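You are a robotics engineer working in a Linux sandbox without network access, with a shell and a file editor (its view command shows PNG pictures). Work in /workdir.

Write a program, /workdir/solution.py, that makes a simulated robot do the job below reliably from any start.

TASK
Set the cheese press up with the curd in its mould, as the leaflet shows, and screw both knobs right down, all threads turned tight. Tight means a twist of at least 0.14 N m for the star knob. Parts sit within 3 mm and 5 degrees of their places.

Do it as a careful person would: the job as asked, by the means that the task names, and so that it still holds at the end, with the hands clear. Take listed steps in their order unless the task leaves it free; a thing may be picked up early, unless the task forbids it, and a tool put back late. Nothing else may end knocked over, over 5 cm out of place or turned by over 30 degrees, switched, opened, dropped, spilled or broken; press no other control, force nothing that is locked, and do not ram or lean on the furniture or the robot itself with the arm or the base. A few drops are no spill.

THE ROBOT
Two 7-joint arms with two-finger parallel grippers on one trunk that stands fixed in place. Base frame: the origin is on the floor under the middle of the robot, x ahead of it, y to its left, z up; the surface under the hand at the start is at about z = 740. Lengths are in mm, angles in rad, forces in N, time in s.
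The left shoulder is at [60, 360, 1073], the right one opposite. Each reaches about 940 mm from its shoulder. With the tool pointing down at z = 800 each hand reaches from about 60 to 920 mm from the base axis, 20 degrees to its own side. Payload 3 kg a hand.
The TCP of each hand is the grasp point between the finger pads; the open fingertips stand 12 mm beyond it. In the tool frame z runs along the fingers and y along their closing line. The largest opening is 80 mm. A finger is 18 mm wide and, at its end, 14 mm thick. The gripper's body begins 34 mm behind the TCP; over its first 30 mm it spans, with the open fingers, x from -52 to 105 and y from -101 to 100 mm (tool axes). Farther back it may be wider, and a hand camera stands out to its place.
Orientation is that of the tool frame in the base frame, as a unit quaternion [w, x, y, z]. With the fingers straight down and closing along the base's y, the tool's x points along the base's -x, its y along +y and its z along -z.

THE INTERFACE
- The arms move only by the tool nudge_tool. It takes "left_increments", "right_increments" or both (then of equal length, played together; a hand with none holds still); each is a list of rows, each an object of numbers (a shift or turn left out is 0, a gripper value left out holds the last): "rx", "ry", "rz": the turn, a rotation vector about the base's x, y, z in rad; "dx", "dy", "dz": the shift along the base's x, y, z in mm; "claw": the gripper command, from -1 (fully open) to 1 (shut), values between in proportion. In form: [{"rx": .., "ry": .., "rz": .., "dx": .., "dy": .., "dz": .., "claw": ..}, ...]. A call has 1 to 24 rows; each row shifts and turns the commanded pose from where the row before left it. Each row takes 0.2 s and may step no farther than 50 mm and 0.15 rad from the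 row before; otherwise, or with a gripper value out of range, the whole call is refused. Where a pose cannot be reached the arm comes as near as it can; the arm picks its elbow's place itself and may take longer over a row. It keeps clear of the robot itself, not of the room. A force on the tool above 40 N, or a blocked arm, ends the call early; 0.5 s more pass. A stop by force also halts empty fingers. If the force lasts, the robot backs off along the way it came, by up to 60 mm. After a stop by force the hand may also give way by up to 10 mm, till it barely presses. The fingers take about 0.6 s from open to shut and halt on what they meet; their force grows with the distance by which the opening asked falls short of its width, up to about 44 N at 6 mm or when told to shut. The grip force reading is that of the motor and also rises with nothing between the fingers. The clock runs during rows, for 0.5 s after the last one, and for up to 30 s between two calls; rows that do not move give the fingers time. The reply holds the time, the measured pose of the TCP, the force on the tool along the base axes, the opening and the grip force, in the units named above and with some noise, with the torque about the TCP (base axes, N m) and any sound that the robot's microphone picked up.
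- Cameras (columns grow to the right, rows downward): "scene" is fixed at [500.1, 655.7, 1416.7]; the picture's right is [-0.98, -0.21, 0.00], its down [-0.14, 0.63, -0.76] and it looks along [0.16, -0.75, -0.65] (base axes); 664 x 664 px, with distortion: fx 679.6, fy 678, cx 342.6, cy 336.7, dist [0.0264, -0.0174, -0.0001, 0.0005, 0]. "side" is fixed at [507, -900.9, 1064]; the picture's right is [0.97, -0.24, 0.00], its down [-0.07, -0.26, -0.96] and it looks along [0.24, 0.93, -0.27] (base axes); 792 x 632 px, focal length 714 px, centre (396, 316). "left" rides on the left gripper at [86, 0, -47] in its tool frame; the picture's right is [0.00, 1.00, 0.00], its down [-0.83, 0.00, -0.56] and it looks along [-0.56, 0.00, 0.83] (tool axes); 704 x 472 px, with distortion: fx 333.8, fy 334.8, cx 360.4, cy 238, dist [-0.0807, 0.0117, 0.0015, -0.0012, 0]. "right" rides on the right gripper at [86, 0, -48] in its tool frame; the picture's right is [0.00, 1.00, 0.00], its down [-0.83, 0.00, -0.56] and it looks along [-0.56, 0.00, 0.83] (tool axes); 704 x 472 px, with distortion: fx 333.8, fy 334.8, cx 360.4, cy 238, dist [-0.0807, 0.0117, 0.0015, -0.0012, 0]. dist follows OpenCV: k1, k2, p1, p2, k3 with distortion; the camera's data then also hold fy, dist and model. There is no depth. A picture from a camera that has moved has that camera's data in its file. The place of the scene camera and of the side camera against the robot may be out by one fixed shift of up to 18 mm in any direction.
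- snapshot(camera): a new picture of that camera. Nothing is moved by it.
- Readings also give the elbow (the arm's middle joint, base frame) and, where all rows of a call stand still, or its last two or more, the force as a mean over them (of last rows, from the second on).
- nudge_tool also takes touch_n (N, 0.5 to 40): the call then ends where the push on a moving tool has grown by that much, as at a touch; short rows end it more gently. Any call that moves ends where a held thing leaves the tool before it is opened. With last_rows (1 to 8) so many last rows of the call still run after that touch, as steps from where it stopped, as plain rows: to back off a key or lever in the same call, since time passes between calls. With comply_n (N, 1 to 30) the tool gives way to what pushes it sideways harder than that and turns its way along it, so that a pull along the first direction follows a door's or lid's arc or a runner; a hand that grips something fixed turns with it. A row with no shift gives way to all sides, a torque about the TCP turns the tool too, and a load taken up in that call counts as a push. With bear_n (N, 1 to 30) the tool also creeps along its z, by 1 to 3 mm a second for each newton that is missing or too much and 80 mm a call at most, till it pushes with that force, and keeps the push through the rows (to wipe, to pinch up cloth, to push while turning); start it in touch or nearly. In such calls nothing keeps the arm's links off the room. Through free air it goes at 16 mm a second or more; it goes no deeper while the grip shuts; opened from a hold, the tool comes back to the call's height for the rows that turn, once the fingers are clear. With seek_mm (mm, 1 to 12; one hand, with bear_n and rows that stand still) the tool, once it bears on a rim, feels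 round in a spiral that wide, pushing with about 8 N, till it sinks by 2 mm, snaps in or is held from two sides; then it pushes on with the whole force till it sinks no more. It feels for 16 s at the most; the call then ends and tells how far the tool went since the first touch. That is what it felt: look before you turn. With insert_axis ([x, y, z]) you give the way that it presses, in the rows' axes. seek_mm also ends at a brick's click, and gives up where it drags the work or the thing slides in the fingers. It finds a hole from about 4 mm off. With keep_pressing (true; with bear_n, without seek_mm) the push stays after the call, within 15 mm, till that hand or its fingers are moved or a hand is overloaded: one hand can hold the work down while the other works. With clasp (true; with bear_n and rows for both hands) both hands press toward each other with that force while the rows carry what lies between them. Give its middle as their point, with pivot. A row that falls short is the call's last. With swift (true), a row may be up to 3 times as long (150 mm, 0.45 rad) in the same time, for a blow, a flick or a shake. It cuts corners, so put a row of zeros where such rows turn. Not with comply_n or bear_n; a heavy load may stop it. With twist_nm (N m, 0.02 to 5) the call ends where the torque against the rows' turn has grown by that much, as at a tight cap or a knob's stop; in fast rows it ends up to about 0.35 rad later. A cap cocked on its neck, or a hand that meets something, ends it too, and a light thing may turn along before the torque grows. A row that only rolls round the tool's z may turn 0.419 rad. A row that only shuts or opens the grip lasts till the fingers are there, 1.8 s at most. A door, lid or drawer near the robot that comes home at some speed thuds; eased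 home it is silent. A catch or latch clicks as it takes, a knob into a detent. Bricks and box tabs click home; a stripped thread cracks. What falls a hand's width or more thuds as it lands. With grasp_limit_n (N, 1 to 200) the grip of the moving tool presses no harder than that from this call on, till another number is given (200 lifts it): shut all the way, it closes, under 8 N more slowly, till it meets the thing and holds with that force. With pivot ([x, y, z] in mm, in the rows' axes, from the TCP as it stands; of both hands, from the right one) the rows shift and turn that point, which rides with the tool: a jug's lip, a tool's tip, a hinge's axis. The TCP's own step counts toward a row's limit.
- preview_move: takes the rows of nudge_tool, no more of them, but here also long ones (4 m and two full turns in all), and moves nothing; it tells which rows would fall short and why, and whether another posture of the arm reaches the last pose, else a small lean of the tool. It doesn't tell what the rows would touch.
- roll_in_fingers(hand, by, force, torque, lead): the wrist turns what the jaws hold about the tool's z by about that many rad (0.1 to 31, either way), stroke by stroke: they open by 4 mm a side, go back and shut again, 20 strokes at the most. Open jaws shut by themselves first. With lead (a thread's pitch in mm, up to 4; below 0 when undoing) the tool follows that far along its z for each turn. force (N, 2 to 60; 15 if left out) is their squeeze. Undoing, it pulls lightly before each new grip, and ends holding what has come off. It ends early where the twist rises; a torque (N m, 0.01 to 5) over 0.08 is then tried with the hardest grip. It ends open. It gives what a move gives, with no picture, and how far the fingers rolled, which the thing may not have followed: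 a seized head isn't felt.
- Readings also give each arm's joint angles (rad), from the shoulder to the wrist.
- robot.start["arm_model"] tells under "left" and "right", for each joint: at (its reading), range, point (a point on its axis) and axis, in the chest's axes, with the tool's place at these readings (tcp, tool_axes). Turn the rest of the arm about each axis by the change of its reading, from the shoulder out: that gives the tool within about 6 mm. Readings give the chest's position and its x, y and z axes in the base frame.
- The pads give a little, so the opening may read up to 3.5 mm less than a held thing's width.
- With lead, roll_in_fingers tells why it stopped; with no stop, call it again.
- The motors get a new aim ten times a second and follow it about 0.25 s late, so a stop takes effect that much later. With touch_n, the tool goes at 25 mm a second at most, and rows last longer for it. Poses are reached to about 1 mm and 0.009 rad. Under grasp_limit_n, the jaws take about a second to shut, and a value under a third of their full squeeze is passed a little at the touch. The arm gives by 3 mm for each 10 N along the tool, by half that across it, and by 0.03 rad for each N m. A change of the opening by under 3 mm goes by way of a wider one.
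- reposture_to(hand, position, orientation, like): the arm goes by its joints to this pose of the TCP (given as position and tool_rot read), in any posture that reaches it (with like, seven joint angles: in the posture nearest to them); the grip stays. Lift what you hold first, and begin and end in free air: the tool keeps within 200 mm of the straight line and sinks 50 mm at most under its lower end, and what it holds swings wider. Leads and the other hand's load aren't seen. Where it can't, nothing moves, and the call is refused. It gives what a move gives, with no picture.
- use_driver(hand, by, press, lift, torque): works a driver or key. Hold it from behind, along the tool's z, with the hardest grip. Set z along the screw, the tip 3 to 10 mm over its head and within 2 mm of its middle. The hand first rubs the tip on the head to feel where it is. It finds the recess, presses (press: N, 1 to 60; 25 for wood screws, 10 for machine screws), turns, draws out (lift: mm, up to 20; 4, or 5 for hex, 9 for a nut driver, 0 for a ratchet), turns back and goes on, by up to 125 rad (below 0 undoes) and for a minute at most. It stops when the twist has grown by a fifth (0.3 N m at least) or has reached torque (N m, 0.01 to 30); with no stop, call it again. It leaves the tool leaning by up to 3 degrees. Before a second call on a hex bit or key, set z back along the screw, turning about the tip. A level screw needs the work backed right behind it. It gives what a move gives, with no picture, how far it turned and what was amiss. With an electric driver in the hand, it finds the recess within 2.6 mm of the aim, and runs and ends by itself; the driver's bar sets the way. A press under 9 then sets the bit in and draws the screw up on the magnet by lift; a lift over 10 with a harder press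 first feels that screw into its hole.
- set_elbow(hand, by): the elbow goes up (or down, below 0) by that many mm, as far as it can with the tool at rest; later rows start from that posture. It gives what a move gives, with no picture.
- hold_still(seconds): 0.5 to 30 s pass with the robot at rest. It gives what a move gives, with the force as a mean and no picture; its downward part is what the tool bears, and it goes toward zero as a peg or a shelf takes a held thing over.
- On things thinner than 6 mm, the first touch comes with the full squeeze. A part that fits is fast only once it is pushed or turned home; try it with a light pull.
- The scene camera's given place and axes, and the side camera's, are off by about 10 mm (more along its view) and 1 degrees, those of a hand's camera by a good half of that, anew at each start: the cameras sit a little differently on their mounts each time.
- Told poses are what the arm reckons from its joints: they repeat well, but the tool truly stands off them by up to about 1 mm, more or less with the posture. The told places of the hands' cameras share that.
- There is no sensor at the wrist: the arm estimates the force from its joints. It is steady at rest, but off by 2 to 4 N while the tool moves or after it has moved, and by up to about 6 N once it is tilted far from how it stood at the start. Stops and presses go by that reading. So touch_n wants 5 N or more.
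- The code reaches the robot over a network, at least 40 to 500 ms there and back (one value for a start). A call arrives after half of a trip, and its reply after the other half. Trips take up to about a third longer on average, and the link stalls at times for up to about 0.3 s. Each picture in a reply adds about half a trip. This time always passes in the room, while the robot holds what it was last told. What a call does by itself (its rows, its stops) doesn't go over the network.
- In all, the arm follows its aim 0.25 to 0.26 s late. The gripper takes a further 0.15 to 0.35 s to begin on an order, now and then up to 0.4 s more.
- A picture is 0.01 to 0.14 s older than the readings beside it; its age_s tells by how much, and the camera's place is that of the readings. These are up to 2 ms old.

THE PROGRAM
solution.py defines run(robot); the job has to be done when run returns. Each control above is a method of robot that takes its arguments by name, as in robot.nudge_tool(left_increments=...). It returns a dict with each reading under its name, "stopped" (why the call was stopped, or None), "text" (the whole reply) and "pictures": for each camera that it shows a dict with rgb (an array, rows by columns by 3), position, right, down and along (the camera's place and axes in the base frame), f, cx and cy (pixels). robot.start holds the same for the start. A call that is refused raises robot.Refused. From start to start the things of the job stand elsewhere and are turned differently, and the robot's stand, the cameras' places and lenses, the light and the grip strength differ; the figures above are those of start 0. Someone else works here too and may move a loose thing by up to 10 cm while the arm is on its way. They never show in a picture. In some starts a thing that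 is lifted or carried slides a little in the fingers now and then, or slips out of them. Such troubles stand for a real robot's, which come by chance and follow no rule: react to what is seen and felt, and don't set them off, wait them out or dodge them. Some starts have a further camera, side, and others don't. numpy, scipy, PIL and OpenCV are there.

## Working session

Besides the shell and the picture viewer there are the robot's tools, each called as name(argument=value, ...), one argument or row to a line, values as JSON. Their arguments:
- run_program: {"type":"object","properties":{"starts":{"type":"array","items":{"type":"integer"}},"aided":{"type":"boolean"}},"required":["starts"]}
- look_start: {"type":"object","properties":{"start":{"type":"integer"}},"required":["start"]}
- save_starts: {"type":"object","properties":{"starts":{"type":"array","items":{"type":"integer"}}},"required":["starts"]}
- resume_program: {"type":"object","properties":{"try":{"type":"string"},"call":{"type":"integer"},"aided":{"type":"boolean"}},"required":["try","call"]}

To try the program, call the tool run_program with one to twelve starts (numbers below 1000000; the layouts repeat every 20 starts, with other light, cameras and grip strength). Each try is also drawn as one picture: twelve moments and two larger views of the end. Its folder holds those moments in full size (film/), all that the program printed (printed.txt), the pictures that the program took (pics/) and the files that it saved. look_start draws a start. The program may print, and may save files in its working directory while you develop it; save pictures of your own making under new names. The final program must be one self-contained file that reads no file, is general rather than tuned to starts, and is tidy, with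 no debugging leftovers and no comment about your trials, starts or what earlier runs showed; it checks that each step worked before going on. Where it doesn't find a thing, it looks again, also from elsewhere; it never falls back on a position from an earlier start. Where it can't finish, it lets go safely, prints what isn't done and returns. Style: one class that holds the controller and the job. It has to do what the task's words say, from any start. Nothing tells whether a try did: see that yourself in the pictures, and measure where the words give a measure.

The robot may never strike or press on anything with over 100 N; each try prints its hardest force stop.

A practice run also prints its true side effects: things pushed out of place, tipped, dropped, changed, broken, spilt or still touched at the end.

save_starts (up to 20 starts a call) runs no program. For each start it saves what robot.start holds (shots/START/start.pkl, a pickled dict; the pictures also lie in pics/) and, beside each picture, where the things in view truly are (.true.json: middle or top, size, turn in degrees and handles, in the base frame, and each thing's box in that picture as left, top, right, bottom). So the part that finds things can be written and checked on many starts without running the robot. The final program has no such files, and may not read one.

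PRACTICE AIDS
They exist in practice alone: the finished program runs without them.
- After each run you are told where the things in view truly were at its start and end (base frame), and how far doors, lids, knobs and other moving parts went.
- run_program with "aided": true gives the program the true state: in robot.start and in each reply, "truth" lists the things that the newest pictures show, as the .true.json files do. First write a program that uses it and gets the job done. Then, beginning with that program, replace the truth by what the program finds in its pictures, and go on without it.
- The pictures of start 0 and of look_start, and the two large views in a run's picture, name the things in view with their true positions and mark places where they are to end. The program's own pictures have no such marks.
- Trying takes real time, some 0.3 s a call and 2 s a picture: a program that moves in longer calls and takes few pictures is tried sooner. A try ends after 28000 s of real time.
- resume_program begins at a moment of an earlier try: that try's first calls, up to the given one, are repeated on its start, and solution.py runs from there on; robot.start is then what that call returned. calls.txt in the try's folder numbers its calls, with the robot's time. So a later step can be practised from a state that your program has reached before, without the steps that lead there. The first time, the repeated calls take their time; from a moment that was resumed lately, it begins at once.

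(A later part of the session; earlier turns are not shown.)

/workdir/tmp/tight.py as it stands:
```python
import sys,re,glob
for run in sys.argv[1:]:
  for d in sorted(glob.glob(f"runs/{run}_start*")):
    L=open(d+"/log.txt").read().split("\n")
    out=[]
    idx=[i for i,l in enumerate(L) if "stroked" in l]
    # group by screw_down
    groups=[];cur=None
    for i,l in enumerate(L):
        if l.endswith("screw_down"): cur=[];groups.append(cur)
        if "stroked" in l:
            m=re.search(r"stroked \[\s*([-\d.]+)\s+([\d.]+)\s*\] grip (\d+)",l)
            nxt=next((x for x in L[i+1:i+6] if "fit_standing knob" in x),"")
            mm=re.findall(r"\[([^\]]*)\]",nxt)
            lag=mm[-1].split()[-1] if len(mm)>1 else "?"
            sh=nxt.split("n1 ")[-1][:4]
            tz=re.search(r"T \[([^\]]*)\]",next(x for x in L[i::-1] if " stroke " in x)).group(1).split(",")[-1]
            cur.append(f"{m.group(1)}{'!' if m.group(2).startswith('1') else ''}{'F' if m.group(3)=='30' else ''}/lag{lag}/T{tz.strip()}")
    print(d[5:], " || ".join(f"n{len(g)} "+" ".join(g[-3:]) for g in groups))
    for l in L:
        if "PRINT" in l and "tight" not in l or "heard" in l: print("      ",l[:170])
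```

View /workdir/runs/026_start135/film.png

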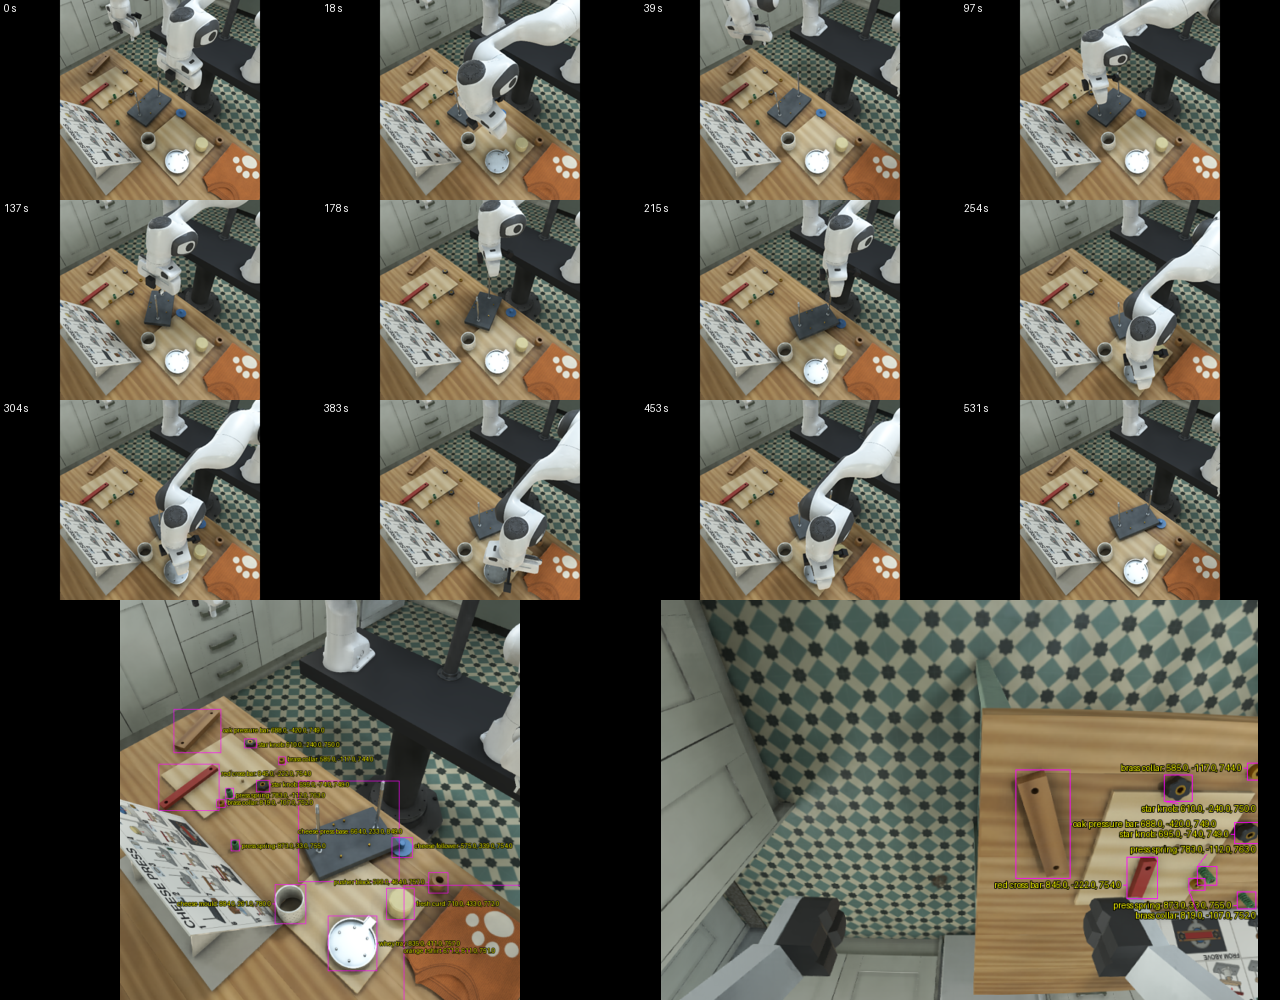

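```bash
cd /workdir && wc -l src/*.py && python3 tmp/tight.py 026 2>&1 | tail -40
```

```text
    79 src/a_geom.py
   163 src/b_models.py
   217 src/c_vision.py
   437 src/d_detect.py
   611 src/e_plan.py
   624 src/f_job.py
   138 src/z_debug.py
  2269 total
026_start135 
       [60] PRINT Setback: the follower is not where it was
       [93] PRINT Setback: the tray is not where it was
       [140] PRINT Setback: the tray is not where it was
       [197] PRINT Setback: the tray is not where it was
       [229] PRINT Setback: the tray is not where it was
       [256] PRINT Not done: fit the tray, fit the mould, fit the curd, fit the follower, fit the pusher, fit the oak bar, fit the spring, fit the spring, fit the red bar, fit t
026_start137 
       [316] PRINT Setback: the left hand did not get through: stopped in row 10 (left hand): the force on the tool changed by as much as was asked; the commanded pose now lies 
       [320] PRINT Setback: the left hand did not get through: stopped in row 10 (left hand): the force on the tool changed by as much as was asked; the commanded pose now lies 
       [324] PRINT Setback: the left hand did not get through: stopped in row 10 (left hand): the force on the tool changed by as much as was asked; the commanded pose now lies 
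       [328] PRINT Setback: the left hand did not get through: stopped in row 10 (left hand): the force on the tool changed by as much as was asked; the commanded pose now lies 
       [332] PRINT Setback: the left hand did not get through: stopped in row 10 (left hand): the force on the tool changed by as much as was asked; the commanded pose now lies 
       [336] PRINT Setback: the left hand did not get through: stopped in row 10 (left hand): the force on the tool changed by as much as was asked; the commanded pose now lies 
       [340] PRINT Setback: the left hand did not get through: stopped in row 10 (left hand): the force on the tool changed by as much as was asked; the commanded pose now lies 
       [344] PRINT Setback: the left hand did not get through: stopped in row 9 (left hand): the force on the tool changed by as much as was asked; the commanded pose now lies o
       [348] PRINT Setback: the left hand did not get through: stopped in row 10 (left hand): the force on the tool changed by as much as was asked; the commanded pose now lies 
       [352] PRINT Setback: the left hand did not get through: stopped in row 10 (left hand): the force on the tool changed by as much as was asked; the commanded pose now lies 
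       [357] PRINT Setback: the left hand did not get through: stopped in row 9 (left hand): the force on the tool changed by as much as was asked; the commanded pose now lies o
       [361] PRINT Setback: the left hand did not get through: stopped in row 9 (left hand): the force on the tool changed by as much as was asked; the commanded pose now lies o
       [365] PRINT Setback: the left hand did not get through: stopped in row 10 (left hand): the force on the tool changed by as much as was asked; the commanded pose now lies 
       [369] PRINT Setback: the left hand did not get through: stopped in row 10 (left hand): the force on the tool changed by as much as was asked; the commanded pose now lies 
       [373] PRINT Setback: the left hand did not get through: stopped in row 10 (left hand): the force on the tool changed by as much as was asked; the commanded pose now lies 
       [377] PRINT Setback: the left hand did not get through: stopped in row 9 (left hand): the force on the tool changed by as much as was asked; the commanded pose now lies o
       [381] PRINT Setback: the left hand did not get through: stopped in row 10 (left hand): the force on the tool changed by as much as was asked; the commanded pose now lies 
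       [385] PRINT Setback: the left hand did not get through: stopped in row 9 (left hand): the force on the tool changed by as much as was asked; the commanded pose now lies o
       [389] PRINT Setback: the left hand did not get through: stopped in row 10 (left hand): the force on the tool changed by as much as was asked; the commanded pose now lies 
       [393] PRINT Setback: the left hand did not get through: stopped in row 10 (left hand): the force on the tool changed by as much as was asked; the commanded pose now lies 
       [397] PRINT Setback: the left hand did not get through: stopped in row 10 (left hand): the force on the tool changed by as much as was asked; the commanded pose now lies 
       [402] PRINT Setback: the left hand did not get through: stopped in row 10 (left hand): the force on the tool changed by as much as was asked; the commanded pose now lies 
       [406] PRINT Setback: the left hand did not get through: stopped in row 10 (left hand): the force on the tool changed by as much as was asked; the commanded pose now lies 
       [410] PRINT Setback: the left hand did not get through: stopped in row 10 (left hand): the force on the tool changed by as much as was asked; the commanded pose now lies 
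       [414] PRINT Setback: the left hand did not get through: stopped in row 10 (left hand): the force on the tool changed by as much as was asked; the commanded pose now lies 
       [418] PRINT Setback: the left hand did not get through: stopped in row 9 (left hand): the force on the tool changed by as much as was asked; the commanded pose now lies o
       [421] PRINT Not done: fit the pusher, fit the oak bar, fit the spring, fit the spring, fit the red bar, fit the collar, fit the collar, fit the knob, fit the knob, screw 
026_start138 n29 1.32/lag5./T0.29 0.39F/lag13.9/T0.1 0.39F/lag2.7/T0.67 || n23 0.62!/lag-0.1/T-0.04 0.4F/lag4.4/T0.34 0.39F/lag21.7/T0.35
       [201] PRINT Setback: the pusher is not where it was
026_start139 n27 1.73!/lag0.7/T-0.21 0.4F/lag5.3/T0.41 0.39F/lag-0.2/T0.38 || n20 2.1/lag0.5/T0.07 1.14!/lag-9.2/T-0.26 0.39F/lag20.7/T0.41
       [354] PRINT Setback: the fingers missed the collar
       [360] PRINT Setback: the collar is not where it was
```

```bash
cd /workdir && cat src/f_job.py | sed -n 1,520p
```

```text
# ---------------------------------------------------------------- the controller and the job

# Each part, with the rod that it goes on, in the leaflet's order.
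STEPS = [("tray", 0), ("mould", 0), ("curd", 0), ("follower", 0), ("pusher", 0), ("oak bar", 0),
         *[("spring", x) for x in RODS], ("red bar", 0), *[("collar", x) for x in RODS], *[("knob", x) for x in RODS]]
# Where the left hand's camera stands to look over the table, its heading and its lean; the right one's are mirrored.
LOOKOUTS = [((590, 10, 1090), 0.35, 0.3), ((600, 230, 1090), -0.6, 0.3), ((730, 300, 1040), 0.0, 0.12),
            ((600, 460, 1090), 0.0, 0.3)]
OTHER_LOOKOUTS = [(0, 0, 0), (45, 70, 0), (-45, -50, -20)]
PARKING = (490, 540, 1040)
LEGS_PER_STEP = 30
AWKWARD = 24
# The grip on a knob and the twist at which a stroke ends: while running it down, and while tightening it.
# The firm grip only slips over the lobes at well above the twist that counts as tight.
RUNNING, FIRM = Record(grip=20, twist=0.22), Record(grip=30, twist=1.0)


def rows_through(poses, step, swing=0.14):
    """The rows that lead through these poses, none longer than step or turning more than swing."""
    rows = []
    for start, end in zip(poses, poses[1:]):
        change = difference(start, end)
        count = math.ceil(max(np.linalg.norm(change[:3]) / step, np.linalg.norm(change[3:]) / swing, 0.1))
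        rows += [dict(zip(("dx", "dy", "dz", "rx", "ry", "rz"), map(float, change / count)))] * count
    return rows


class CheesePress:
    """Drives the two arms and does the job, leg by leg. A leg that goes wrong raises RuntimeError,
    and the next one is chosen from how things then stand."""

    def __init__(self, robot):
        self.robot, self.reading = robot, robot.start
        self.mounts, self.table_colours = {}, {}
        self.things, self.fitted, self.tightened, self.snags = [], [], [], []
        self.base = self.bare = self.held = self.busy = None
        self.lookouts, self.legs = itertools.cycle(OTHER_LOOKOUTS), collections.Counter()

    # ---- moving

    def tool(self, hand):
        w, *vector = self.reading[hand + "_tool_rot"]
        pose = shift(*self.reading[hand + "_position"])
        pose[:3, :3] = Rotation.from_quat([*vector, w]).as_matrix()
        return pose

    def width(self, hand):
        return self.reading[hand + "_grip_width"]

    def at(self, hand, goal):
        miss = difference(self.tool(hand), goal)
        return np.linalg.norm(miss[:3]) < 5 and np.linalg.norm(miss[3:]) < 0.04

    def play(self, hand, rows, **options):
        """Plays the rows and tells whether they ran to their end."""
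        for first in range(0, len(rows), 24):
            self.reading = self.robot.nudge_tool(**{hand + "_increments": rows[first:first + 24]}, **options)
            if self.reading["stopped"]:
                return False
        return True

    def move(self, hand, *poses, step=30.0):
        if not self.play(hand, rows_through([self.tool(hand), *poses], step)):
            raise RuntimeError(f"the {hand} arm was stopped: {self.reading['stopped']}")

    def feel(self, hand, *poses, step=5.0, force=8.0):
        """Moves slowly, stops at a touch, and tells whether the way was free."""
        return self.play(hand, rows_through([self.tool(hand), *poses], step, 0.05), touch_n=force)

    def creep(self, hand, *poses):
        if not (self.feel(hand, *poses, step=10.0) and self.at(hand, poses[-1])):
            self.snags.append(poses[-1])
            raise RuntimeError(f"the {hand} hand did not get through: {self.reading['stopped'] or 'it fell short'}")

    def descend(self, hand, goal):
        """Lines up over the goal and comes straight down to it."""
        self.creep(hand, *straight_up(hand, goal, max(0, (self.tool(hand) - goal)[2, 3]))[::-1])

    def rise(self, hand, height):
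        self.move(hand, *straight_up(hand, self.tool(hand), height)[1:], step=8)

    def open_to(self, hand, opening):
        self.play(hand, [{"claw": float(np.clip(1 - opening / 40, -1, 1))}])

    def shut(self, hand, force):
        self.play(hand, [{"claw": 1.0}], grasp_limit_n=force)
        if force < 8:  # So light a grip builds up slowly.
            self.reading = self.robot.hold_still(seconds=3)

    def straighten(self, hand, goal, leeway):
        """Brings the arm back to the posture that the plans count on, if it has strayed from it."""
        angles = joint_angles(hand, goal)
        if abs(self.reading[hand + "_joint angles"][6] - angles[6]) > leeway or not self.at(hand, goal):
            *vector, w = Rotation.from_matrix(goal[:3, :3]).as_quat().tolist()
            with contextlib.suppress(self.robot.Refused):
                self.reading = self.robot.reposture_to(hand=hand, position=goal[:3, 3].tolist(),
                                                       orientation=[w, *vector], like=angles)
        if not self.at(hand, goal):
            self.snags.append(goal)
            raise RuntimeError(f"the {hand} arm fell short")

    def others(self, *parts):
        return [thing for thing in self.things if not any(thing is part for part in parts)]

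    def scene(self, *without):
        """The scene in which to carry a plan out: with a little more slack than it was made with."""
        return relief(self.others(*without), self.snags, 2.5)

    def travel(self, hand, goal, high=False):
        """Goes clear of everything to a pose straight over the goal, with the other arm out of the way.
        It keeps over the height of the loose parts or, if high, of the rods, wherever they may be."""
        if self.busy not in (None, hand):
            self.park(self.busy)
        self.busy, part, load = hand, None, None
        if self.held and self.held.hand == hand:
            part, skin = self.held.part, SHAPES[self.held.part.kind].skin
            load = carry(self.held.grip, skin[::len(skin) // 400 + 1])
        loose = [SHAPES[thing.kind].height for thing in self.others(part, *self.fitted) if thing.kind in PARTS]
        floor = TABLE + 28 + max([ROD_TOP if high else 30, *loose])
        tools = route(self.scene(part), hand, self.tool(hand), goal, self.width(hand), load, floor)
        self.move(hand, *straight_up(hand, self.tool(hand), (tools[0] - self.tool(hand))[2, 3])[1:])
        self.straighten(hand, self.tool(hand), 0.5)
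        self.move(hand, *tools[2:-1:2], tools[-1])
        self.straighten(hand, tools[-1], 0.15)

    def park(self, hand):
        self.travel(hand, shift(*PARKING * np.array([1, SIDES[hand], 1])) @ DOWN, high=True)
        self.busy = None

    # ---- looking

    def look(self, hand):
        """A view; if the hand holds a part that shows in it, also a new measure of how that sits in the fingers."""
        self.reading = self.robot.hold_still(seconds=0.5)
        held = self.held if self.held and self.held.hand == hand else None
        picture = self.robot.snapshot(camera=hand)["pictures"][hand]
        view = make_view(hand, picture, self.reading[hand + "_position"], self.width(hand) + bool(held))
        if hand in self.mounts:
            view.camera, view.table = view.tool @ self.mounts[hand], self.table_colours[hand]
        if held:
            grip, share = fit_held(view, held.part.kind, held.grip)
            if share > 0.35:
                held.grip, view.load = grip, [Record(kind=held.part.kind, pose=view.tool @ grip)]
        return view

    def sweep_table(self, hand, offset):
        """Pictures of that hand's half of the table."""
        views, side = [], SIDES[hand]
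        for place, yaw, lean in LOOKOUTS:
            axes = turn(side * yaw * Z) @ turn(lean * Y) @ DOWN
            self.travel(hand, shift(*np.add(place, offset) * (1, side, 1)) @ axes @ shift(*-CAMERA_MOUNT[:3, 3]), True)
            if not self.held and self.width(hand) < 75:
                self.open_to(hand, 80)
            views.append(self.look(hand))
        return views

    def survey(self):
        """Finds every thing, and how the cameras sit on the hands."""
        views, things, offset = [], [], next(self.lookouts)
        self.park("right")
        for hand in SIDES:
            own = self.sweep_table(hand, offset)
            mount = mount_from_pads(own)
            for view in own:
                view.camera = view.tool @ mount
            self.mounts[hand], self.table_colours[hand] = mount, table_colour(own)
            for view in own:
                view.table = self.table_colours[hand]
            views += own
        for kind in (*GROUNDS, "leaflet", *PARTS):
            things += detect(kind, views, PARTS.get(kind, 1), things)
        if not any(thing.kind == "base" and sure(thing) for thing in things):
            raise RuntimeError("the base is nowhere to be seen")
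        self.things, self.base = things, things[0]
        face_pins(self.base, views)
        self.mounts = adjust(views, self.mounts, [t for t in things if t.kind != "leaflet" and t.share > 0.5])
        for view in views:
            view.camera = view.tool @ self.mounts[view.hand]
        self.bare = bare_ground(views, things)

    def close_up(self, pose):
        """Pictures of a place from nearby, from two sides."""
        hand, views = "left" if pose[1, 3] > 0 else "right", []
        x, y, _ = pose[:3, 3] - SHOULDERS[hand]
        place = shift(*pose[:2, 3], max(TABLE + 120, pose[2, 3] + 90))
        for yaw in (-0.7, 0.7):
            self.travel(hand, place @ turn((math.atan2(y, x) + yaw) * Z) @ DOWN)
            views.append(self.look(hand))
        return views

    def search_rounds(self):
        """Further pictures, round by round: by the hand that is out, by the other one, and from behind the press."""
        offset = next(self.lookouts)
        for hand in sorted(SIDES, key=lambda hand: hand != self.busy):
            yield self.sweep_table(hand, offset)
        yield [view for y in (-90, 90) for view in self.close_up(shift(100, y, 150) @ self.base.pose)]

    def search(self, kind, others):
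        """Looks for a thing of that kind, apart from the others. A part must also show from nearby.
        Gives None if there is none."""
        views, tried = [], []
        self.legs[self.progress()] += 3
        for further, least, most in zip(self.search_rounds(), (0.52, 0.33, 0.45), (2, 3, 2)):
            views += further
            for thing in [guess for guess in distinct(detect_anyhow(kind, views, others), tried) if guess.share > least][:most]:
                if kind in PARTS:
                    views += self.close_up(thing.pose)
                    thing = confirm(thing, views[-2:], others)
                if sure(thing) and thing.share > 0.55:
                    return thing
                tried.append(thing)
        return max(filter(sure, tried), key=lambda thing: thing.share, default=None) if kind in FAINT else None

    def find(self, kind, x):
        """Looks for a missing part: over the table and, failing that, on its seat."""
        if part := self.search(kind, self.things):
            self.things.append(part)
            return
        part = Record(kind=kind, pose=self.seat(kind, x))
        ways = {hand: seatings(self.scene(), hand, kind, part.pose) for hand in SIDES}
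        hand = min(SIDES, key=lambda hand: ways[hand].costs.min())
        self.travel(hand, ways[hand].tools[ways[hand].costs.argmin()])
        self.things.append(part)
        self.fitted.append(part)
        self.check_seated(hand, x, HANDLING[kind].seat)

    def forget(self, part):
        """Gives up the place of a part that is not there, so that it is looked for anew."""
        self.things = self.others(part)
        self.fitted = [thing for thing in self.fitted if thing is not part]
        raise RuntimeError(f"the {part.kind} is not where it was")

    def support(self, kind):
        return next(thing for thing in (self.base, *self.fitted) if thing.kind == HANDLING[kind].support)

    def seat(self, kind, x):
        """The pose of a part at home in the press."""
        support = self.support(kind)
        under = HANDLING[support.kind].seat if support is not self.base else 0
        return shift(*carry(support.pose, (x, 0, HANDLING[kind].seat - under))) @ turn(heading(self.base.pose) * Z)

    def shift_press(self, pose):
        """Takes a new pose for the base, and carries the fitted parts along."""
        change = shift(*pose[:3, 3]) @ turn(heading(pose) * Z) @ inverse(self.base.pose)
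        for thing in (self.base, *self.fitted):
            thing.pose = change @ thing.pose

    def sight_base(self, views):
        """Measures where the base stands. If it is not near its place, it is looked for, and the leg ends."""
        if not in_sight(views, self.base, self.fitted):
            return
        pose, share = fit_standing(views, "base", self.base.pose, self.fitted, [1.5, 1.5, 0.7, 0.001, 0.001, 0.01])
        if share < 0.55:
            wider = fit_standing(views, "base", pose, self.fitted, [6, 6, 0.7, 0.001, 0.001, 0.08], 30, 0.7)
            pose, share = wider if wider[1] > share + 0.08 else (pose, share)
        if share < 0.35:
            if found := self.search("base", []):
                self.shift_press(found.pose @ turn(math.pi * (found.pose[:3, 0] @ self.base.pose[:3, 0] < 0) * Z))
            raise RuntimeError("the base was not where it had been")
        self.shift_press(pose)

    def sight_seat(self, views, kind, x):
        """Measures where the press stands, and then the very thing that the part goes into or over."""
        support, before = self.support(kind), self.base.pose
        self.sight_base(views)
        if HANDLING[kind].entry == ROD_TOP:
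            starts = [pose for pose in (self.base.pose, before) if np.linalg.norm((pose - self.base.pose)[:3, 3]) < 2.5]
            fits = [fit_rod_tops(views, pose, [x] if x else RODS) for pose in starts]
            self.shift_press(max(fits, key=lambda entry: entry[1])[0])
        elif support is not self.base:
            support.pose = fit_standing(views, support.kind, support.pose, [self.base, *self.fitted[:-2]],
                                        [1, 1, 0.5, 0.001, 0.001, 0.01 * (support.kind == "tray")], 1)[0]

    # ---- taking parts

    def holding(self):
        width, squash = self.width(self.held.hand), 14 if self.held.part.kind == "curd" else 5.5
        return width > 0.4 and -squash < width - self.held.width < 3.5

    def approach(self, part, plan):
        """Comes down over a part and looks at it twice on the way.
        Gives the planned tool pose, set right by those looks, or None if the part lies too differently."""
        hand, planned, views = plan.hand, part.pose, []
        self.travel(hand, raised(plan.tool, 75))
        self.open_to(hand, plan.opening)
        for height in (75, 42):
            self.descend(hand, raised(part.pose @ inverse(planned) @ plan.tool, height))
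            views.append(self.look(hand))
            found = settle(part.kind, part.pose, views, self.others(part))
            if found.share < 0.42 or fit_standing(views[-1:], part.kind, found.pose, [self.base], np.zeros(6), 1)[1] < 0.3:
                self.forget(part)
            part.pose = found.pose
            if np.abs(difference(planned, part.pose) / (5, 5, 4, 0.1, 0.1, 0.3)).max() > 1:
                return None
        return part.pose @ inverse(planned) @ plan.tool

    def take(self, part, plan):
        hand, tool = plan.hand, self.approach(part, plan)
        if tool is None:
            return
        self.creep(hand, raised(tool, 38), tool)
        frame, local = clasped(part.kind, inverse(self.tool(hand)) @ part.pose)
        self.shut(hand, HANDLING[part.kind].force)
        self.held = Record(hand=hand, part=part, grip=frame @ local, width=plan.width or HANDLING[part.kind].width,
                           taken=tool, spot=plan.spot, stance=plan.stance, tries=0)
        if not self.holding():
            self.held = None
            self.open_to(hand, plan.opening)
            self.snags.append(tool)
            raise RuntimeError(f"the fingers missed the {part.kind}")
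        self.rise(hand, 25)
        self.look(hand)

    def drag(self, part, plan):
        """Presses on a part with the fingertips and draws it along."""
        hand, tool = plan.hand, self.approach(part, plan)
        if tool is None:
            return
        self.creep(hand, raised(tool, 10))
        self.feel(hand, raised(tool, -6), step=2.0, force=6.0)
        self.play(hand, rows_through([change @ tool for change in plan.path], 4.5), bear_n=8, insert_axis=[0, 0, -1])
        there = shift(*(self.tool(hand) - tool)[:2, 3]) @ part.pose
        part.pose = resting(part.kind, way_of(part.kind, there), there, self.things, (0, 0))
        self.rise(hand, 40)

    def topple(self, bar):
        plan = plan_toppling(bar, self.others(bar), self.snags)
        if np.isfinite(plan.cost):
            self.drag(bar, plan)
        self.forget(bar)

    def tow(self, plan):
        """Lifts one end of the press a little by its rod, and draws it along."""
        hand, grip = plan.hand, inverse(self.base.pose) @ plan.tool
        self.travel(hand, raised(plan.tool, 40))
        self.open_to(hand, plan.opening)
        self.descend(hand, raised(plan.tool, 40))
        self.sight_seat([self.look(hand)], "knob", plan.x)
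        tool = self.base.pose @ grip
        self.descend(hand, tool)
        self.shut(hand, 200)
        lifted = shift(*carry(turn(heading(self.base.pose) * Z), (-math.copysign(5, plan.x), 0, 10))) @ tool
        if self.width(hand) > 4:
            self.play(hand, rows_through([tool, *[change @ lifted for change in plan.path], plan.path[-1] @ tool], 5.5))
        made = min(plan.path, key=lambda change: np.linalg.norm((change @ tool - self.tool(hand))[:2, 3]))
        self.shift_press(made @ self.base.pose)
        self.open_to(hand, plan.opening)
        self.rise(hand, 45)
        self.sight_base([self.look(hand)])

    def make_room(self, part, x):
        """Draws a flat part into reach, or the press to a handier place. Tells whether there was a way to."""
        others, press = self.others(part), [self.base, *self.fitted]
        if part.kind in PRESS_POINTS and (plan := plan_drag(part, others, self.bare, self.snags)):
            self.drag(part, plan)
        elif plan := plan_tow(press, RODS[len(self.tightened):], part, self.seat(part.kind, x),
                              self.others(part, *press), self.bare, self.snags):
            self.tow(plan)
        return plan is not None

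    def reach_for(self, part, x, plan, cost):
        """Takes a part by this plan or, where the cost is high, does something that lowers it."""
        if cost > AWKWARD and self.make_room(part, x):
            return
        loose = [thing for thing in self.others(part, *self.fitted) if thing.kind in PARTS]
        if np.isfinite(cost):
            self.take(part, plan)
        elif plan := plan_clearing(loose, [self.base.pose, part.pose], self.things, self.bare, self.snags):
            self.take(plan.part, plan)
        else:
            self.forget(part)

    def fetch(self, kind, x):
        """Takes a part of that kind, or does what is needed before it can be taken."""
        seat = self.seat(kind, x)
        part = min((thing for thing in self.others(*self.fitted) if thing.kind == kind), default=None,
                   key=lambda thing: np.linalg.norm((thing.pose - seat)[:2, 3]))
        if part is None:
            self.find(kind, x)
        elif not way_of(kind, part.pose).tip:
            plan = plan_move(part, seat, self.others(part), self.bare, self.snags)
            costs = [plan_strokes(relief(self.things), self.base.pose @ shift(rod, 0, KNOB_DOWN)).cost
                     for rod in RODS[len(self.tightened):] if kind == "knob"]
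            self.reach_for(part, x, plan, max([plan.cost, *costs]))
        elif kind in BARS:
            self.topple(part)
        else:
            plan = plan_righting(part, self.others(part), self.bare, self.snags)
            self.reach_for(part, x, plan, plan.cost)

    def stranded(self):
        """A small part that will be out of reach behind the press once the oak bar is on; None if there is none."""
        fixed = [thing for thing in self.things if thing.kind not in PARTS]
        fixed.append(Record(kind="oak bar", pose=self.seat("oak bar", 0)))
        return next((part for part in self.things if PARTS.get(part.kind) == 2 and pick_cost(part, fixed, ()) == math.inf), None)

    def gather(self, part):
        plan = plan_clearing([part], [self.base.pose, part.pose], self.things, self.bare, self.snags)
        self.reach_for(part, RODS[0], plan, plan.cost if plan else math.inf)

    # ---- leaving parts

    def let_go(self, gap):
        held, self.held = self.held, None
        held.part.pose = self.tool(held.hand) @ held.grip
        self.open_to(held.hand, held.width + gap)

    def put_aside(self):
        """Sets the held part down: on the spot chosen for it, or else on the handiest free one."""
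        held, hand, part = self.held, self.held.hand, self.held.part
        scene, spots = self.scene(part), [held.spot]
        if held.spot is None:
            spots = free_spots(scene, part.kind, self.others(part), self.bare)
            spots = sorted(spots, key=lambda spot: np.linalg.norm((spot - self.tool(hand))[:2, 3]))[:300:3]
        held.spot, grips = None, held.stance @ inverse(held.grip)[None]
        ways = [set_downs(scene, hand, part.kind, spot, grips, held.width, 2.5 * held.tries) for spot in spots]
        way = min(ways, key=lambda way: way.costs[0], default=None)
        if way is None or not np.isfinite(way.costs[0]):
            raise RuntimeError(f"there is no place to put the {part.kind}")
        spot = way.tools[0] @ held.grip
        self.travel(hand, raised(way.tools[0], 30))
        self.descend(hand, raised(way.tools[0], 22))
        self.look(hand)
        self.feel(hand, raised(spot @ inverse(held.grip), way.rises[0] + 0.5), step=3.0, force=6.0)
        self.let_go(12)
        if held.stance[2, 2] < 0.999:  # It tips over by itself, and is looked for anew.
            self.things = self.others(part)
            self.reading = self.robot.hold_still(seconds=1)
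        self.rise(hand, 35)

    def insert(self, x, way):
        """Brings the held part over its place, lines it up by sight and lowers it home."""
        held, hand, kind, views = self.held, self.held.hand, self.held.part.kind, []
        how, spin = HANDLING[kind], inverse(self.seat(kind, x)) @ way.tools[0] @ held.grip
        top = max(how.entry, how.seat + way.rises[0])

        def over(height, aside=(0, 0)):
            tool = raised(self.seat(kind, x) @ spin @ inverse(held.grip), height - how.seat)
            return nudged(tool, np.r_[aside @ unit(tool[:3, :2].T * (1, 1, 0)), 0, 0, 0])

        def over_now():
            return how.seat + (self.tool(hand) - over(how.seat))[2, 3]

        def sight():
            views.append(self.look(hand))
            if not views[-1].load:
                raise RuntimeError(f"the {kind} does not show in the fingers")
            self.sight_seat(views[-3:], kind, x)

        for aside in ((20, 55), (20, -55)) if kind in BARS else [(0, 0)]:
            self.travel(hand, over(top + 35, aside))
            sight()
        for height in (top + 45, top + 9) if over_now() > top + 70 else [top + 9]:
            self.descend(hand, over(height))
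            sight()
        for aside in (0, 0, 1.5, -1.5, 3, -3):
            needed = rises(self.scene(held.part), hand, over(how.seat)[None], how.width + 7)[1, 0]
            goal = how.seat + np.clip(needed, 0.3 if kind in ("tray", "mould", "knob") else 1.2, way.rises[0] + 3)
            self.creep(hand, over(top + 4, (aside, 0)))
            if self.feel(hand, over(max(goal, how.entry - 8), (aside, 0)), step=2.0, force=6.0) and goal < how.entry - 8:
                self.feel(hand, over(goal), step=4.0, force=12.0)
            if over_now() < min(goal + 3, how.entry - 3):
                return
            self.rise(hand, top + 8 - over_now())
            views.clear()
            sight()
        raise RuntimeError(f"the {kind} does not go in")

    def check_seated(self, hand, x, home):
        """Backs off and looks whether the newest part rests on its seat, at that height over the base's underside."""
        *around, part = self.base, *self.fitted
        kind, views, how = part.kind, [], HANDLING[part.kind]
        leeway = 8 if kind in ("curd", "spring") else 3.5  # These show poorly; the part on top of them tells more.
        spread = np.array([1, 1, 1.5, 0.01, 0.01, 0 if kind in ROUND else 0.15 if kind == "knob" else 0.02])
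        part.pose = shift(*self.seat(kind, x)[:2, 3], self.base.pose[2, 3] + home) @ turn(heading(part.pose) * Z)
        for _ in range(2):
            self.rise(hand, 35)
            views.append(self.look(hand))
            self.sight_base(views)
            pose, share = fit_standing(views, kind, part.pose, around, spread)
            for height in steps(0, how.entry - home, 5) if share < 0.62 else ():
                other = fit_standing(views, kind, raised(part.pose, height), around, spread * (2, 2, 2, 6, 6, 2), 6)
                pose, share = other if other[1] > share + 0.08 else (pose, share)
            miss = difference(part.pose, pose)
            if share > 0.4 and np.abs(miss[:5] / (leeway, leeway, leeway, 0.08, 0.08)).max() < 1:
                part.pose = pose if leeway < 5 else part.pose
                return
        if share < 0.4:
            self.forget(part)
        self.fitted.pop().pose = pose
        raise RuntimeError(f"the {kind} is not down on its seat")

    def place(self, kind, x):
        """Fits the held part, or puts it aside to be taken anew."""
        held, hand, part, seat = self.held, self.held.hand, self.held.part, self.seat(kind, x)
        self.reading, held.tries = self.robot.hold_still(seconds=0.5), held.tries + 1
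        if self.holding():
            due = part.kind == kind and held.spot is None and held.tries < 3
            way = due and seatings(self.scene(part), hand, kind, seat, inverse(held.grip)[None])
            if not (due and np.isfinite(way.costs[0])):
                self.put_aside()
                return
            self.insert(x, way)
        else:
            self.snags.append(held.taken)
        self.let_go(7)
        if part.kind != kind or np.linalg.norm((part.pose - self.seat(kind, x))[:2, 3]) > 15:
            self.forget(part)
        self.fitted.append(part)
        self.check_seated(hand, x, HANDLING[kind].seat)

    def sight_knob(self, view, knob):
        """Measures how a knob stands on its rod. Gives how far it is turned back from what was thought,
        or None if it does not show there."""
        pose, share = max((fit_standing([view], "knob", knob.pose @ turn(k * LOBE / 4 * Z), [self.base],
                                        [1, 1, 0.4, 0.002, 0.002, 0.1], 2) for k in range(4)), key=lambda entry: entry[1])
        if share < 0.4:
            return None
```

```bash
cd /workdir && cat src/f_job.py | sed -n 520,630p; python3 tmp/tight.py 026 2>&1 | grep '^026'
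```

```text
            return None
        lag = (heading(pose) - heading(knob.pose) + LOBE / 4) % LOBE - LOBE / 4
        knob.pose = shift(*pose[:3, 3]) @ turn((heading(knob.pose) + lag) * Z)
        return lag

    def stroke(self, hand, knob, angle, manner):
        """Grips a knob, turns it down by that angle or until it resists, and lets go.
        Gives how far the hand went and whether it was resisted."""
        start, axis = self.tool(hand), shift(*knob.pose[:3, 3])
        self.shut(hand, manner.grip)
        tools = [axis @ shift(z=-part * (PITCH / (2 * math.pi) + 0.7 / angle)) @ turn(-part * Z) @ inverse(axis) @ start
                 for part in steps(0, angle, 0.14)]
        gripped = self.width(hand) > 30
        resisted = gripped and not self.play(hand, rows_through(tools, 20, 0.149), twist_nm=manner.twist)
        turned, gripped = -heading(self.tool(hand) @ inverse(start)), self.width(hand) > 30
        self.open_to(hand, 48)
        if not gripped:
            raise RuntimeError("the fingers lost the knob")
        knob.pose = raised(knob.pose, -PITCH * turned / (2 * math.pi)) @ turn(-turned * Z)
        return turned, resisted

    def screw_down(self, knob, x):
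        """Turns a knob down its rod, stroke by stroke. The twist that the arm feels is rough, so each sign of
        resistance is followed by a short, firm stroke: the knob is tight once it is seen to stay behind in that."""
        plan = plan_strokes(self.scene(knob), self.base.pose @ shift(x, 0, KNOB_DOWN))
        if not np.isfinite(plan.cost):
            raise RuntimeError("there is no way to turn the knob")
        hand, manner, resisted = plan.hand, RUNNING, False

        def hold(angle):
            return shift(*knob.pose[:3, 3]) @ turn(angle * Z) @ plan.grip

        def on_lobes(highest):
            return highest - (highest - heading(knob.pose)) % LOBE

        self.travel(hand, raised(hold(on_lobes(plan.high + 0.1)), 40))
        self.open_to(hand, 48)
        self.descend(hand, raised(hold(on_lobes(plan.high + 0.1)), 35))
        view = self.look(hand)
        self.sight_base([view])
        if self.sight_knob(view, knob) is None:
            self.forget(knob)
        angle = on_lobes(plan.high + 0.1)
        self.descend(hand, hold(angle))
        for _ in range(int(12 * 2 * math.pi / (plan.high - plan.low))):
            lag = self.sight_knob(self.look(hand), knob)
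            if lag is None:
                raise RuntimeError("the knob does not show between the fingers")
            if manner is FIRM and lag > 0.25 and not resisted:
                self.check_seated(hand, x, KNOB_DOWN)
                self.tightened.append(knob)
                return
            manner = FIRM if resisted or abs(lag) > 0.06 else RUNNING
            angle = on_lobes(angle + LOBE / 2)
            if np.abs(difference(self.tool(hand), hold(angle)) / (1, 1, 1, 0.02, 0.02, 0.06)).max() > 1:
                self.move(hand, hold(angle))
            turned, resisted = self.stroke(hand, knob, 0.4 if manner is FIRM else max(angle - plan.low, 0.8), manner)
            way_back = steps(angle - turned, on_lobes(plan.high + 0.1), 0.14)
            self.move(hand, *map(hold, way_back[1:]))
            angle = way_back[-1]
        raise RuntimeError("the knob does not get tight")

    # ---- the job

    def progress(self):
        return len(self.fitted) + len(self.tightened)

    def next_leg(self):
        if self.base is None:
            self.survey()
        elif sum(part.kind == "knob" for part in self.fitted) > len(self.tightened):
            self.screw_down(self.fitted[-1], RODS[len(self.tightened)])
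        elif self.held:
            self.place(*STEPS[len(self.fitted)])
        elif not self.fitted and self.legs[0] < LEGS_PER_STEP / 2 and (part := self.stranded()):
            self.gather(part)
        else:
            self.fetch(*STEPS[len(self.fitted)])

    def clear_away(self):
        if self.held and self.holding():
            self.put_aside()
        self.held = None
        if self.busy:
            self.park(self.busy)

    def attempt(self, leg):
        try:
            leg()
        except (RuntimeError, ValueError, self.robot.Refused) as trouble:
            print("Setback:", trouble)

    def run(self):
        while len(self.tightened) < len(RODS) and self.legs[self.progress()] < LEGS_PER_STEP:
            self.legs[self.progress()] += 1
            self.attempt(self.next_leg)
        for _ in range(3):
            self.attempt(self.clear_away)
        undone = [f"fit the {kind}" for kind, _ in STEPS[len(self.fitted):]]
        undone += ["screw a knob down"] * (len(RODS) - len(self.tightened))
        print("Not done: " + ", ".join(undone) if undone else "The press is set up and both knobs are tight.")


def run(robot):
    CheesePress(robot).run()
026_start120 n22 1.73!/lag1.1/T0.24 0.4F/lag10.3/T0.3 0.39F/lag22.2/T0.59 || n20 2.1/lag0./T0.18 1.1!/lag14.6/T0.0 0.39F/lag21.2/T0.59
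026_start121 n21 0.57!/lag0.2/T-0.21 0.4F/lag11.9/T-0.12 0.39F/lag3.8/T0.31 || n20 2.1/lag-0.8/T-0.06 1.26!/lag3.4/T0.04 0.39F/lag4.1/T0.38
026_start123 n20 2.09/lag0.3/T0.02 0.87!/lag15.2/T-0.03 0.39F/lag18.7/T0.51 || n19 2.1/lag-0.1/T-0.07 2.01!/lag4.4/T-0.1 0.39F/lag15.5/T0.39
026_start124 n19 2.09/lag0.1/T0.04 1.97!/lag1.9/T0.06 0.38F/lag16.5/T0.58 || n21 2.09/lag-0.2/T0.1 1.4!/lag-0.1/T-0.13 0.38F/lag17.5/T0.55
026_start126 n22 2.09/lag-0.2/T0.01 1.25!/lag17.2/T-0.06 0.39F/lag3.5/T0.29 || n28 1.83!/lag0.1/T-0.17 0.39F/lag11.8/T0.14 0.39F/lag-3.7/T0.39
026_start129 n28 1.79/lag0.1/T0.1 1.89!/lag2.9/T0.01 0.39F/lag14.4/T0.55 || n20 2.08/lag1./T0.11 0.36!/lag16./T-0.22 0.39F/lag21.7/T0.09
026_start131 n26 0.22!/lag0.4/T-0.06 0.4F/lag12./T0.22 0.39F/lag22.3/T0.58 || n20 2.09/lag0.7/T0.3 0.18!/lag0.9/T-0.02 0.38F/lag18.4/T0.63
026_start134 n22 1.22!/lag0./T-0.26 0.4F/lag10.6/T0.24 0.4F/lag1.7/T0.43 || n23 1.13!/lag0.8/T-0.19 0.38F/lag14./T0.58 0.39F/lag22./T0.34
026_start135 
026_start137 
026_start138 n29 1.32/lag5./T0.29 0.39F/lag13.9/T0.1 0.39F/lag2.7/T0.67 || n23 0.62!/lag-0.1/T-0.04 0.4F/lag4.4/T0.34 0.39F/lag21.7/T0.35
026_start139 n27 1.73!/lag0.7/T-0.21 0.4F/lag5.3/T0.41 0.39F/lag-0.2/T0.38 || n20 2.1/lag0.5/T0.07 1.14!/lag-9.2/T-0.26 0.39F/lag20.7/T0.41
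```

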